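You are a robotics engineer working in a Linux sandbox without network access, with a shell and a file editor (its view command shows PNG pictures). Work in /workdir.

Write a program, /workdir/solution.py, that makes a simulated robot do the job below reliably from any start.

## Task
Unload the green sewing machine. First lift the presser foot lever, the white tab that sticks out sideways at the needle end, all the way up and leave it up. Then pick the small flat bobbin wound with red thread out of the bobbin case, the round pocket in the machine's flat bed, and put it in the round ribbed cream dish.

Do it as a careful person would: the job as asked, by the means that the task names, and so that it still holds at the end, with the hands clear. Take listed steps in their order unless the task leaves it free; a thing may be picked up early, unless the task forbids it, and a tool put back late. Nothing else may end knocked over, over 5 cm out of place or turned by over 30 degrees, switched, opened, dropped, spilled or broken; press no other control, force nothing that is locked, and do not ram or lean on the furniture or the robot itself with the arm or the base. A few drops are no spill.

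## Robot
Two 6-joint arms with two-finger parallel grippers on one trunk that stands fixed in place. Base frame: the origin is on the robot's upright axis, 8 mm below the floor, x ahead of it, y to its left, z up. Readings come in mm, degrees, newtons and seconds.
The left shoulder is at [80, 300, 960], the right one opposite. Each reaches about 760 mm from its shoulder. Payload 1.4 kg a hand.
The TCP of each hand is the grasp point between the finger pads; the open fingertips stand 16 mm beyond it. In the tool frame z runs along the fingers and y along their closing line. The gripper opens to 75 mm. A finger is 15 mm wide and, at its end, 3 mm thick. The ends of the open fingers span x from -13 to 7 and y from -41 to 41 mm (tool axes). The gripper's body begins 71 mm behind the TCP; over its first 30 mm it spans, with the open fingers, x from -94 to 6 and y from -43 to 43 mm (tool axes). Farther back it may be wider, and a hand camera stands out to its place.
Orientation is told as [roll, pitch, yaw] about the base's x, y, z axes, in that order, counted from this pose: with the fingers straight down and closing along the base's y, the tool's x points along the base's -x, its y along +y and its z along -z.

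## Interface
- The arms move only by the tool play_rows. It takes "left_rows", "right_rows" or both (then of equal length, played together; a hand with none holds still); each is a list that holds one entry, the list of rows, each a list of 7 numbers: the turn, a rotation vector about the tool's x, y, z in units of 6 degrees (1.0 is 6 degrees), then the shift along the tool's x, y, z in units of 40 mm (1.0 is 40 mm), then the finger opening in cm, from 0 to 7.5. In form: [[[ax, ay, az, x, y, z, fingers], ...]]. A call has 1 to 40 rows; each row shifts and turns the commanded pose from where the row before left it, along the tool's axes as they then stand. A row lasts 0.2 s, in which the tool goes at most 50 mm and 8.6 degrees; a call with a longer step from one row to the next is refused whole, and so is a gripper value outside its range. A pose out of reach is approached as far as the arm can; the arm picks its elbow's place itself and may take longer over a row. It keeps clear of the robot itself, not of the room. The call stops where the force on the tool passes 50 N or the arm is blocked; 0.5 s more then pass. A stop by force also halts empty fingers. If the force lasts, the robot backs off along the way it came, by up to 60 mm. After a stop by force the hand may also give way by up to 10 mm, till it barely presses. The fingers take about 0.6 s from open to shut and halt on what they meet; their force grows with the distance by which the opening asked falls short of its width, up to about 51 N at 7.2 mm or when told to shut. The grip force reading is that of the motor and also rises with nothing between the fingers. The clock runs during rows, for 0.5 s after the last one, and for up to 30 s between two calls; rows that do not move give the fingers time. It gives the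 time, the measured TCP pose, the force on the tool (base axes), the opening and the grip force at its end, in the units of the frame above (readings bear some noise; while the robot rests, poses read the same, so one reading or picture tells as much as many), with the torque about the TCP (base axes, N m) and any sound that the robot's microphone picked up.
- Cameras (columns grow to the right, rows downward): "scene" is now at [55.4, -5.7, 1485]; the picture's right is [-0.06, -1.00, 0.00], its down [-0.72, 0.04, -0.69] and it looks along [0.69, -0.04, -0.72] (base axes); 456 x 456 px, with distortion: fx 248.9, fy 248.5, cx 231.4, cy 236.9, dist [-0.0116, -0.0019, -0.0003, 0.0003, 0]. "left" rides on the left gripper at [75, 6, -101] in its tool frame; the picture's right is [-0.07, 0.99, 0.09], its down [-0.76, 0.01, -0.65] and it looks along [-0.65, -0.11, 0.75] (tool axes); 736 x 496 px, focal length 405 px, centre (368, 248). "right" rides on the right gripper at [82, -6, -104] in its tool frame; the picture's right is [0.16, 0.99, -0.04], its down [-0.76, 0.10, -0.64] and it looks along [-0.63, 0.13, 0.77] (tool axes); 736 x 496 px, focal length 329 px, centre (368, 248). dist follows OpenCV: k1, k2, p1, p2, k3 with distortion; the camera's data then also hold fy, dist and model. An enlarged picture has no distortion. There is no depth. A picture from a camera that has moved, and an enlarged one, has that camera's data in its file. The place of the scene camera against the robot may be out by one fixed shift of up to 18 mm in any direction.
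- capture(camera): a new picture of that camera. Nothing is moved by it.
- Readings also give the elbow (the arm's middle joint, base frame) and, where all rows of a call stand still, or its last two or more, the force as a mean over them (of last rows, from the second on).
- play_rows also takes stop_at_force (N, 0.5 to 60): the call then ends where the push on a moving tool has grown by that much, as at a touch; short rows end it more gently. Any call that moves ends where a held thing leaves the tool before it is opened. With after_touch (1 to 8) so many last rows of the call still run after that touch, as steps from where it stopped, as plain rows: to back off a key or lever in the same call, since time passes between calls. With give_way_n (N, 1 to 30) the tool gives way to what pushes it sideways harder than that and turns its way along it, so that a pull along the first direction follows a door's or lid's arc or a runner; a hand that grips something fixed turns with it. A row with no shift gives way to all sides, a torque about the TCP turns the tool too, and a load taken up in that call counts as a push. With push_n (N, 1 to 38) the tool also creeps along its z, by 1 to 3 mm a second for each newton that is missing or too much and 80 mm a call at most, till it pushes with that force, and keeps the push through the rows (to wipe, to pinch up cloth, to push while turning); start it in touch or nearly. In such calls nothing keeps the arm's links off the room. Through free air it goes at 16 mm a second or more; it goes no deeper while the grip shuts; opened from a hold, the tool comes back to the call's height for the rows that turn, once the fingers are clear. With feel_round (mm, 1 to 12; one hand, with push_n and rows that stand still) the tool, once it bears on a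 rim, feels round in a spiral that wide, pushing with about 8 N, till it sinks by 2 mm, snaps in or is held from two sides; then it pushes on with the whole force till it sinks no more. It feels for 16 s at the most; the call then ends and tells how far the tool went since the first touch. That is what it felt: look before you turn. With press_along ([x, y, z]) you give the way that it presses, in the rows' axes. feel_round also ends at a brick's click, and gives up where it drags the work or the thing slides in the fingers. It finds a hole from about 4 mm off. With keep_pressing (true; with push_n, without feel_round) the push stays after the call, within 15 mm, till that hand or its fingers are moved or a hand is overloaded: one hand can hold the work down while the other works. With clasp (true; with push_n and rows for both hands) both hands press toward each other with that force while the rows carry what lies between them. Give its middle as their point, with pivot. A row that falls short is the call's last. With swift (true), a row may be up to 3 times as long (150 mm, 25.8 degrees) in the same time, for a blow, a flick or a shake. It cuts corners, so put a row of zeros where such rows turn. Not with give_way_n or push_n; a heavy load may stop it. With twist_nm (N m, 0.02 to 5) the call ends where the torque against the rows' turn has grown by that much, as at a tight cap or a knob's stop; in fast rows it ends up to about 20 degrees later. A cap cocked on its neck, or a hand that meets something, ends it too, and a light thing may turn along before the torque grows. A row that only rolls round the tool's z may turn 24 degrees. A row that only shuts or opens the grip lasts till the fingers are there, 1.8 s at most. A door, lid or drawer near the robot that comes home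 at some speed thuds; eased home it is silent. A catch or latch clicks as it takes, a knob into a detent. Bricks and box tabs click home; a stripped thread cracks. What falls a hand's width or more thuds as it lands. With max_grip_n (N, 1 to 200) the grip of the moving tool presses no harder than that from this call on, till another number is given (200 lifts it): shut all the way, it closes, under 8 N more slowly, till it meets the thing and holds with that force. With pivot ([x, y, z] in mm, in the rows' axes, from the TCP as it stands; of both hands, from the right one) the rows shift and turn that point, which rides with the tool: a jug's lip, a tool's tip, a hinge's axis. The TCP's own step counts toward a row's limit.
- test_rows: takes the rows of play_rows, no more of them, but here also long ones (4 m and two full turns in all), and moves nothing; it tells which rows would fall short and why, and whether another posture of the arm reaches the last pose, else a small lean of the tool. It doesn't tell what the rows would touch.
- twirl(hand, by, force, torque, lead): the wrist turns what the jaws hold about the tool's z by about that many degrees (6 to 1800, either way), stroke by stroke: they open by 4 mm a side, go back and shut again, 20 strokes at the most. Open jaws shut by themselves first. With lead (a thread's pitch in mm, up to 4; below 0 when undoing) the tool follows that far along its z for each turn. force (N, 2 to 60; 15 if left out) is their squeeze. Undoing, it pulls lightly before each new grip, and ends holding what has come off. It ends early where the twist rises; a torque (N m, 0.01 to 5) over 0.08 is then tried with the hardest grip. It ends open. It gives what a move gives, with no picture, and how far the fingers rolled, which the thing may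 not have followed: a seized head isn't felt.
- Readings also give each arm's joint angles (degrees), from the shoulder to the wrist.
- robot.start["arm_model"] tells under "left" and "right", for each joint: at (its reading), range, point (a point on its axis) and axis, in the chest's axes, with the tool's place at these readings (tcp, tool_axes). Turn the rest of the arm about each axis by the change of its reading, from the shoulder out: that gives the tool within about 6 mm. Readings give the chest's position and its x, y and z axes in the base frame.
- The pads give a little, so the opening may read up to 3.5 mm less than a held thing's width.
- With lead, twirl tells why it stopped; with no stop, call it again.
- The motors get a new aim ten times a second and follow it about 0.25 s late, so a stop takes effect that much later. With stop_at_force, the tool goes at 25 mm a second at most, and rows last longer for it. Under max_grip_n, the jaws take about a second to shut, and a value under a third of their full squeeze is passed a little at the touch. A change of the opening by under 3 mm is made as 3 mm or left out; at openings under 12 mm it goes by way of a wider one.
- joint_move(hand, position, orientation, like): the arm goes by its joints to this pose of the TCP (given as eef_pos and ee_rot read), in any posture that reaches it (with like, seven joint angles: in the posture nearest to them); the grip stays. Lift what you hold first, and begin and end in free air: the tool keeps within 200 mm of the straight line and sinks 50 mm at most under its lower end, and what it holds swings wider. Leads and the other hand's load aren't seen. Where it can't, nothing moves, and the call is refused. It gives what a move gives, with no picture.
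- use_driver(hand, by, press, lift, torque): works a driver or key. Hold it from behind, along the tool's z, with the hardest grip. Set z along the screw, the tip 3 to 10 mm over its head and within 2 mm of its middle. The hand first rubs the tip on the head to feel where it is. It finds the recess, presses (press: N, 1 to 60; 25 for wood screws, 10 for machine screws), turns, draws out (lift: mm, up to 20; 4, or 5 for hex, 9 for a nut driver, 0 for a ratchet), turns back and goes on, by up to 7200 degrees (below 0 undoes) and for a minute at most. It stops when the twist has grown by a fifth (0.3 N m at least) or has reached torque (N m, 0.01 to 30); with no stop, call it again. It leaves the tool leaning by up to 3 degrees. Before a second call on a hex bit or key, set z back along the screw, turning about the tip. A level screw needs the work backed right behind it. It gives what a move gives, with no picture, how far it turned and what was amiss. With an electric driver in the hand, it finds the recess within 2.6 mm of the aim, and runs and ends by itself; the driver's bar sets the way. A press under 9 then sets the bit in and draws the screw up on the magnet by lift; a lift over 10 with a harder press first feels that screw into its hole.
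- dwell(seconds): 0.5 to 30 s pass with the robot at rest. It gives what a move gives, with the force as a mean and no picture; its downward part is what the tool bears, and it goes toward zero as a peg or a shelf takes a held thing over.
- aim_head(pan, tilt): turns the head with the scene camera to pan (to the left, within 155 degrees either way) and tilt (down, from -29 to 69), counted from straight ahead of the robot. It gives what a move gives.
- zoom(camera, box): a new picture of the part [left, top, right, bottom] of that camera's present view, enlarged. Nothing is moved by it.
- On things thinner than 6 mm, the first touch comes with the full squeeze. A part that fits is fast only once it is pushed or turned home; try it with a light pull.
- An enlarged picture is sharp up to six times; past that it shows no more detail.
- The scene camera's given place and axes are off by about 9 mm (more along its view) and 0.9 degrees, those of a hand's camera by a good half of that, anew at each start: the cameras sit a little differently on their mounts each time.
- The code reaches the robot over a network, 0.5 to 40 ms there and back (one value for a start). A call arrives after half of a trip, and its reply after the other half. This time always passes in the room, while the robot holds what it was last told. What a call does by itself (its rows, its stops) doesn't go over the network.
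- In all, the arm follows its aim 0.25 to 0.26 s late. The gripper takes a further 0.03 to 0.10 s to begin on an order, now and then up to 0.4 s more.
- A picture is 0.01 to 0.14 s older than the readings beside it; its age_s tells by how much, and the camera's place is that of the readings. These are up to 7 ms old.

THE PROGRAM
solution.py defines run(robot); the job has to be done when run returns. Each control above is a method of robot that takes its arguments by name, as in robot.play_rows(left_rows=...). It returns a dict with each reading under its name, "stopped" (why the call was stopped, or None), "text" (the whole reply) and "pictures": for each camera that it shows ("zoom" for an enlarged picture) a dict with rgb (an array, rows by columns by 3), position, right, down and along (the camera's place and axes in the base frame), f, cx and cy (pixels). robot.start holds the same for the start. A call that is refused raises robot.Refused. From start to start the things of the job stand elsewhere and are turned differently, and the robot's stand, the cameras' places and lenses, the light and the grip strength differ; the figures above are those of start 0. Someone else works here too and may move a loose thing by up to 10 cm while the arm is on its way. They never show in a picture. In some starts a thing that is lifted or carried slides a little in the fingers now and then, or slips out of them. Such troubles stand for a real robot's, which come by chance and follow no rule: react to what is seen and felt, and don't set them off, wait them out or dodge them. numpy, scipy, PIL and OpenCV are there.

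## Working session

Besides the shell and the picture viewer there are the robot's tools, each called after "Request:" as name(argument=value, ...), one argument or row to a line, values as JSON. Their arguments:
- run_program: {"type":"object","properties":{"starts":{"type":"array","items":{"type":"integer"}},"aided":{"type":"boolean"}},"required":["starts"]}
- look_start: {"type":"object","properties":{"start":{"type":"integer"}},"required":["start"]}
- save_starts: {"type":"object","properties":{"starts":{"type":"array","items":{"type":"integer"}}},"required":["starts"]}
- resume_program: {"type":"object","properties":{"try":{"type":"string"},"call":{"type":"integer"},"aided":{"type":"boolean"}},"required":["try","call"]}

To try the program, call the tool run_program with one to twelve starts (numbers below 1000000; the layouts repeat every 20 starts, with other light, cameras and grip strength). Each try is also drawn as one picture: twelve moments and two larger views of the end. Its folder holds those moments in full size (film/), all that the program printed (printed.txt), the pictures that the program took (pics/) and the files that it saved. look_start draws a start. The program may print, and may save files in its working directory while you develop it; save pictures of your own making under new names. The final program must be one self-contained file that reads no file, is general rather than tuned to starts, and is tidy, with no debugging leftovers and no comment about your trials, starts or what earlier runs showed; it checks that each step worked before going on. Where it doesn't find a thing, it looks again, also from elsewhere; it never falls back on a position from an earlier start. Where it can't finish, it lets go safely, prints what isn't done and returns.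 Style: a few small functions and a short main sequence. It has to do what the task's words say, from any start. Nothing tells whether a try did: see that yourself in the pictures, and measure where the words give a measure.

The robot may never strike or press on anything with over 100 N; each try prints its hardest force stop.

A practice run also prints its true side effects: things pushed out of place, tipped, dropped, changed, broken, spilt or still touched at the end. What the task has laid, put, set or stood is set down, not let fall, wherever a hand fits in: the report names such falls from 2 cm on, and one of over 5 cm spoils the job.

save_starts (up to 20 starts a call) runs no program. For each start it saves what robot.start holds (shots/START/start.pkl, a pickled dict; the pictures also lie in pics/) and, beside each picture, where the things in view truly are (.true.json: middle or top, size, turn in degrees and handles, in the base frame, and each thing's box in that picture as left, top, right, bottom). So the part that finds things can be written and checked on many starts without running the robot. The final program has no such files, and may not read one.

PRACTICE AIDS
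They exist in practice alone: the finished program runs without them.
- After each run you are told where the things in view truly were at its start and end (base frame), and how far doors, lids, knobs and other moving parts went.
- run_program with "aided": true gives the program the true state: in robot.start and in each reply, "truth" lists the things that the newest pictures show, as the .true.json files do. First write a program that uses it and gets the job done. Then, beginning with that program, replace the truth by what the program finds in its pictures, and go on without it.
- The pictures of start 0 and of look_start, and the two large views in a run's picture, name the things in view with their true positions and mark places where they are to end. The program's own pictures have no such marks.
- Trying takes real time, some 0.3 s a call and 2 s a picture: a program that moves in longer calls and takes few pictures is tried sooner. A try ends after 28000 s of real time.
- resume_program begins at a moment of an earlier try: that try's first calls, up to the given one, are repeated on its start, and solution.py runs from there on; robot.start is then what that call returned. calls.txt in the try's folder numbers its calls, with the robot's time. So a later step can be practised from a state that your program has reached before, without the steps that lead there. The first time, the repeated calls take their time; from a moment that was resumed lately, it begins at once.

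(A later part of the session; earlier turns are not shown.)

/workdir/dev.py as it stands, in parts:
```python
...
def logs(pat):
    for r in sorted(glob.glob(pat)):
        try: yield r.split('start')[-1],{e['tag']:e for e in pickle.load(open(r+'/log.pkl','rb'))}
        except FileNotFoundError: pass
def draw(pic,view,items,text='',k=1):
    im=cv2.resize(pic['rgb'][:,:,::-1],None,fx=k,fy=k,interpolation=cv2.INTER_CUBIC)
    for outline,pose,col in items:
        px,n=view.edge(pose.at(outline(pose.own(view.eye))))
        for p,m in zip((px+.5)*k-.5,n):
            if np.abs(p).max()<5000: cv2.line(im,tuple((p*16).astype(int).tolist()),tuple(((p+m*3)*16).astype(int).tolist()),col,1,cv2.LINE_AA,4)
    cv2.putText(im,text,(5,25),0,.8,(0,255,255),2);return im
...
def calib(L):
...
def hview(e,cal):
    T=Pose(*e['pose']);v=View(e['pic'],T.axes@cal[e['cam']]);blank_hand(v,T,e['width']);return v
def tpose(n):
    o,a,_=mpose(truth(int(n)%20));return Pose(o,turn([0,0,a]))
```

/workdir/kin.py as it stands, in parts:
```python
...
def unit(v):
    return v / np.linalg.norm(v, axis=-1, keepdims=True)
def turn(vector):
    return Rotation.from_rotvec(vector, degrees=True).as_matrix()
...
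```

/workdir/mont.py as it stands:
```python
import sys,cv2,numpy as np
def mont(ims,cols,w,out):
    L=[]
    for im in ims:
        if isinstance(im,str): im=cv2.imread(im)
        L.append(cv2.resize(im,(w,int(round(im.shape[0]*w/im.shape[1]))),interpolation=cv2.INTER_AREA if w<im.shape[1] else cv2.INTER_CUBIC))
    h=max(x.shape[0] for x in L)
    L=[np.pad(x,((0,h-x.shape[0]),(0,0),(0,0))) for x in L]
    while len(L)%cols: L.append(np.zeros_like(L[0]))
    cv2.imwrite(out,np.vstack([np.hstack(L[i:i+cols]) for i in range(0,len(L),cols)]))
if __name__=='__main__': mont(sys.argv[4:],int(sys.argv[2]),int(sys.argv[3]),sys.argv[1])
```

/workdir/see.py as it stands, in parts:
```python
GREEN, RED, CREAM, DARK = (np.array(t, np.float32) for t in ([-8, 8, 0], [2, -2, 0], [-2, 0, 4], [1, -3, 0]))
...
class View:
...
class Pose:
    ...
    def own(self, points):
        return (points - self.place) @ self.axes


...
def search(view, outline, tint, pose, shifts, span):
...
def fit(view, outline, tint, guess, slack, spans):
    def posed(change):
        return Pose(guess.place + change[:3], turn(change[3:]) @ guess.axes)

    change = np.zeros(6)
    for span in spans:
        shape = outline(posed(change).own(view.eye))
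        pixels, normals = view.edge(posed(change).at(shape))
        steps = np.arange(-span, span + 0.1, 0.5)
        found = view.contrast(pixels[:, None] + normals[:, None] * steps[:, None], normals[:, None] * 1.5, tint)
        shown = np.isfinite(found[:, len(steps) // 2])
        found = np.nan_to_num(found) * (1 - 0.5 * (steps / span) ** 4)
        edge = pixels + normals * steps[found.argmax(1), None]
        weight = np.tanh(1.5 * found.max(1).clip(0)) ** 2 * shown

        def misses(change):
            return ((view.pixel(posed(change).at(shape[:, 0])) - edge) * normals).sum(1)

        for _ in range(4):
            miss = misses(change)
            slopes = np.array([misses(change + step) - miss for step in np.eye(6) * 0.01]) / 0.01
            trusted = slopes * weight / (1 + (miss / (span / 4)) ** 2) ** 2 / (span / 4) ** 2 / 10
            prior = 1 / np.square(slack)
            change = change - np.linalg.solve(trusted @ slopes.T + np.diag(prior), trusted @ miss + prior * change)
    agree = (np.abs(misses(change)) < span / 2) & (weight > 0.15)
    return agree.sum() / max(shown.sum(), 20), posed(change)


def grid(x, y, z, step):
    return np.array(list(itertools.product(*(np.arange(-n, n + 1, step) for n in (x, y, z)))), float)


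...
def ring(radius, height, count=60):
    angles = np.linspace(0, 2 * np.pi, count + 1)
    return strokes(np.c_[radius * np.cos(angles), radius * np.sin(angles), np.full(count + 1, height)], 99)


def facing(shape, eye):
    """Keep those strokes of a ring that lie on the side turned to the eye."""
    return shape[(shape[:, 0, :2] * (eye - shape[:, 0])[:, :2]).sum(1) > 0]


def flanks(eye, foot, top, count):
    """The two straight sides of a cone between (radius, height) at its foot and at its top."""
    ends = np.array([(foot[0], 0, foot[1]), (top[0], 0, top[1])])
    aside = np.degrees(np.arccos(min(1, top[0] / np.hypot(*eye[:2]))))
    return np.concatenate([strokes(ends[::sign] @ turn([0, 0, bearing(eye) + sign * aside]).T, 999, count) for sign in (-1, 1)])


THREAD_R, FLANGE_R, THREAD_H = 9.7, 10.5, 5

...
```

View /workdir/v/a.png

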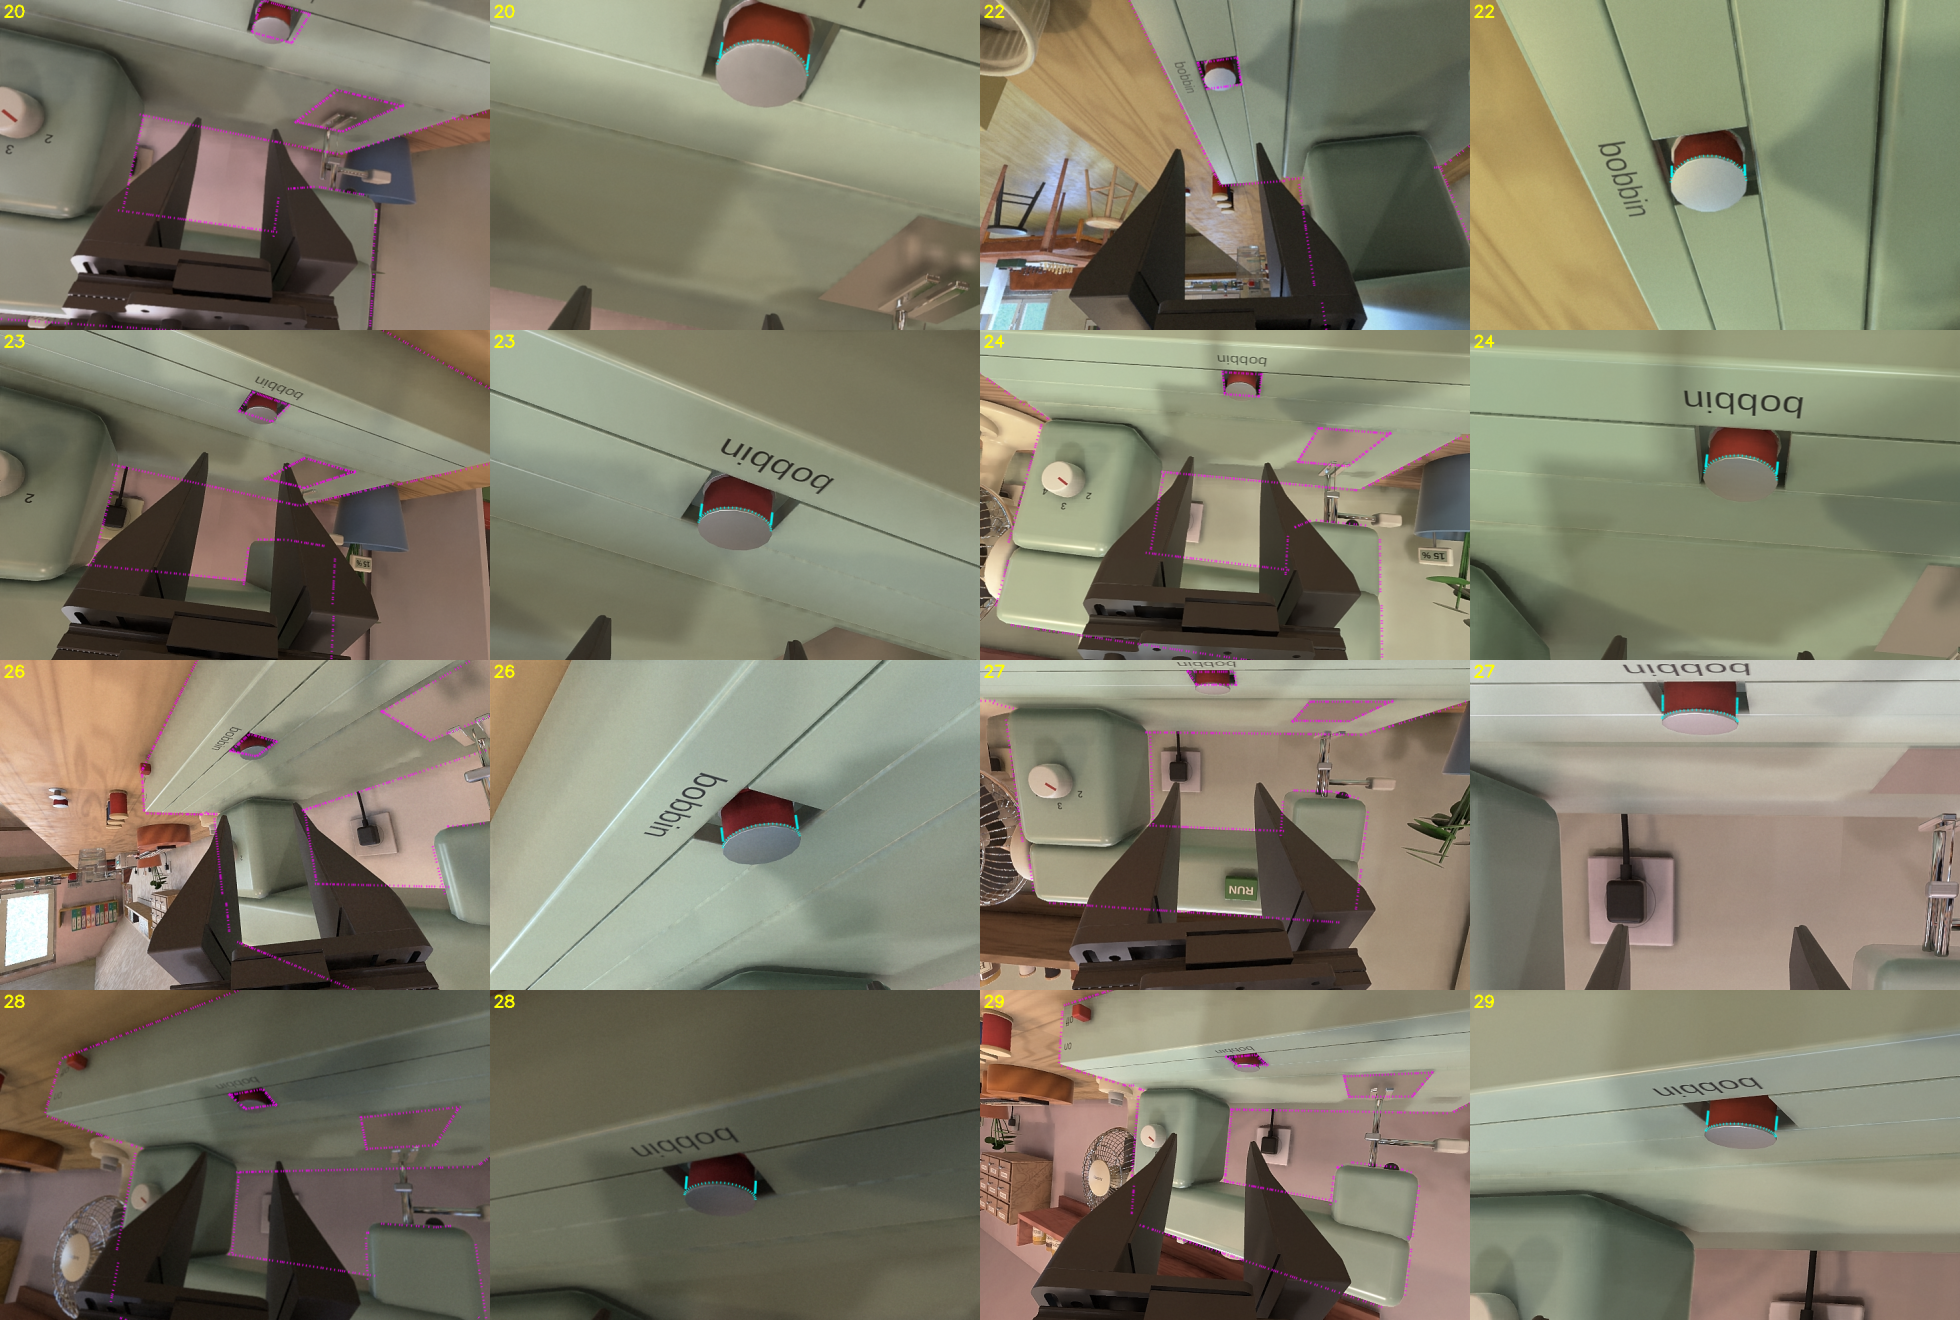

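```bash
cd /workdir && python - <<'E'
s=open('see.py').read()
s=s.replace("9.7, 10.5, 5","9.55, 10.35, 5")
s=s.replace("return (points - self.place) @ self.axes\n","return (points - self.place) @ np.linalg.inv(self.axes).T\n")
s=s.replace("turn(change[3:]) @ guess.axes)","turn(change[3:6]) @ guess.axes * (1 + change[[6, 6, 7]] / 100))")
s=s.replace("change = np.zeros(6)","change, prior = np.zeros(8), 1 / np.square([*slack, 1e-4, 1e-4][:8])").replace("            prior = 1 / np.square(slack)\n","").replace("np.eye(6) * 0.01","np.eye(8) * 0.01")
s+='''

DISH_FOOT, DISH_RIM = (41, 1), (45, 45)


def dish_outline(eye):
    rim = ring(*DISH_RIM, 90)
    far = (rim[:, 0, :2] * (eye - rim[:, 0])[:, :2]).sum(1) < 0
    return np.concatenate([rim[far], facing(ring(*DISH_FOOT, 90), eye), flanks(eye, DISH_FOOT, DISH_RIM, 15)])[:, ::-1]
'''
open('see.py','w').write(s)
E
cat > t7.py <<'E'
exec(open('dev.py').read())
ims=[];rng=np.random.default_rng(0)
for n,L in list(logs('runs/008*'))+list(logs('runs/007*')):
  if 'dish_far' not in L: continue
  cal=calib(L);M=tpose(n);r=L['dish_z']['truth']['ramekin'];D=np.r_[r['centre'][:2],r['foot_top_z'][0]]
  v=View(L['machine_z']['pic']);s,P=fit(v,machine_outline,GREEN,M,[50,50,50,1,1,10],(24,16,8,5,3,3))
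  v=View(L['dish_z']['pic']);s0,g=search(v,dish_outline,CREAM,Pose(np.r_[D[:2],P.place[2]]),grid(60,60,0,3),v.f/200)
  s,Q=fit(v,dish_outline,CREAM,g,[30,30,.5,.5,.5,.1,8,8],(16,12,8,5,4))
  print(n,round(s0,2),round(s,2),P.own(Q.place)-M.own(D),np.diag(Q.axes)*[90,90,45],r['size'],end=' | ')
  ims.append(draw(L['dish_z']['pic'],v,[(dish_outline,Q,(255,0,255))],n,2)[150:765])
  e=L['dish_far'];r=e['truth']['ramekin'];D=np.r_[r['centre'][:2],r['foot_top_z'][0]]
  v=hview(e,cal);s0,g=search(v,dish_outline,CREAM,Pose(D+rng.normal(0,11,3),Q.axes),grid(40,40,40,5),v.f/50)
  s,H=fit(v,dish_outline,CREAM,g,[30,30,30,4,4,.1,1,3],(16,12,8,5,4))
  print(round(s0,2),round(s,2),H.place-D,unit(H.axes[:,2])*57)
  ims.append(draw(e['pic'],v,[(dish_outline,H,(255,0,255))],n))
mont(ims[:16],4,490,'v/a.png')
E
python t7.py
```

```text
20 0.62 0.78 [ -0.8 -41.6  -0.8] [91.3 91.3 46.5] [91.0, 89.0, 46.0] | 0.65 1.0 [-1.7  3.6 -7.3] [ 0.4 -0.7 57. ]
22 0.3 0.14 [81.5 24.9 -1.4] [89.8 89.8 45. ] [86.0, 84.0, 48.0] | 0.63 0.76 [ 6.1 -0.4 -5.7] [-0.6  1.  57. ]
23 0.55 0.79 [-0.6 -0.3 -1.4] [96.  96.  45.2] [95.0, 93.0, 44.0] | 0.54 0.72 [ 4.5 12.7  6.9] [-0.9 -1.6 57. ]
24 0.72 0.89 [-0.8  2.1  1.1] [97.  97.  46.5] [96.0, 93.0, 47.0] | 0.69 0.96 [-3.   2.7 -6.1] [ 0.8 -0.7 57. ]
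26 0.32 0.22 [42.7 44.6 -0.1] [89.7 89.7 45. ] [90.0, 87.0, 46.0] | 0.64 0.88 [-1.3  1.4  3.1] [ 0.8 -0.6 57. ]
27 0.74 0.78 [-1.1  2.1  0.3] [87.4 87.4 44.6] [88.0, 86.0, 43.0] | 0.63 0.85 [-4.9 -2.9 -7.3] [ 2.1  1.1 56.9]
28 0.79 0.92 [-0.9 -1.  -1.1] [86.8 86.8 46.3] [84.0, 82.0, 47.0] | 0.77 0.93 [4.9 6.2 2.9] [-0.3  1.  57. ]
29 0.88 0.85 [-0.4  2.7  0.1] [88.9 88.9 44.3] [88.0, 86.0, 44.0] | 0.72 0.78 [ 0.9 -7.3 -8.5] [ 0.3  1.1 57. ]
1 0.32 0.13 [-33.4 -10.1   1.4] [90.3 90.3 44.9] [97.0, 94.0, 46.0] | 0.5 0.21 [ 52.2   7.9 -41.2] [ 0.1 -0.8 57. ]
12 0.83 0.9 [-3.2  0.7  1.7] [94.5 94.5 48.8] [93.0, 91.0, 50.0] | 0.77 0.88 [-1.1 -0.4  0.2] [-0.3  0.8 57. ]
```

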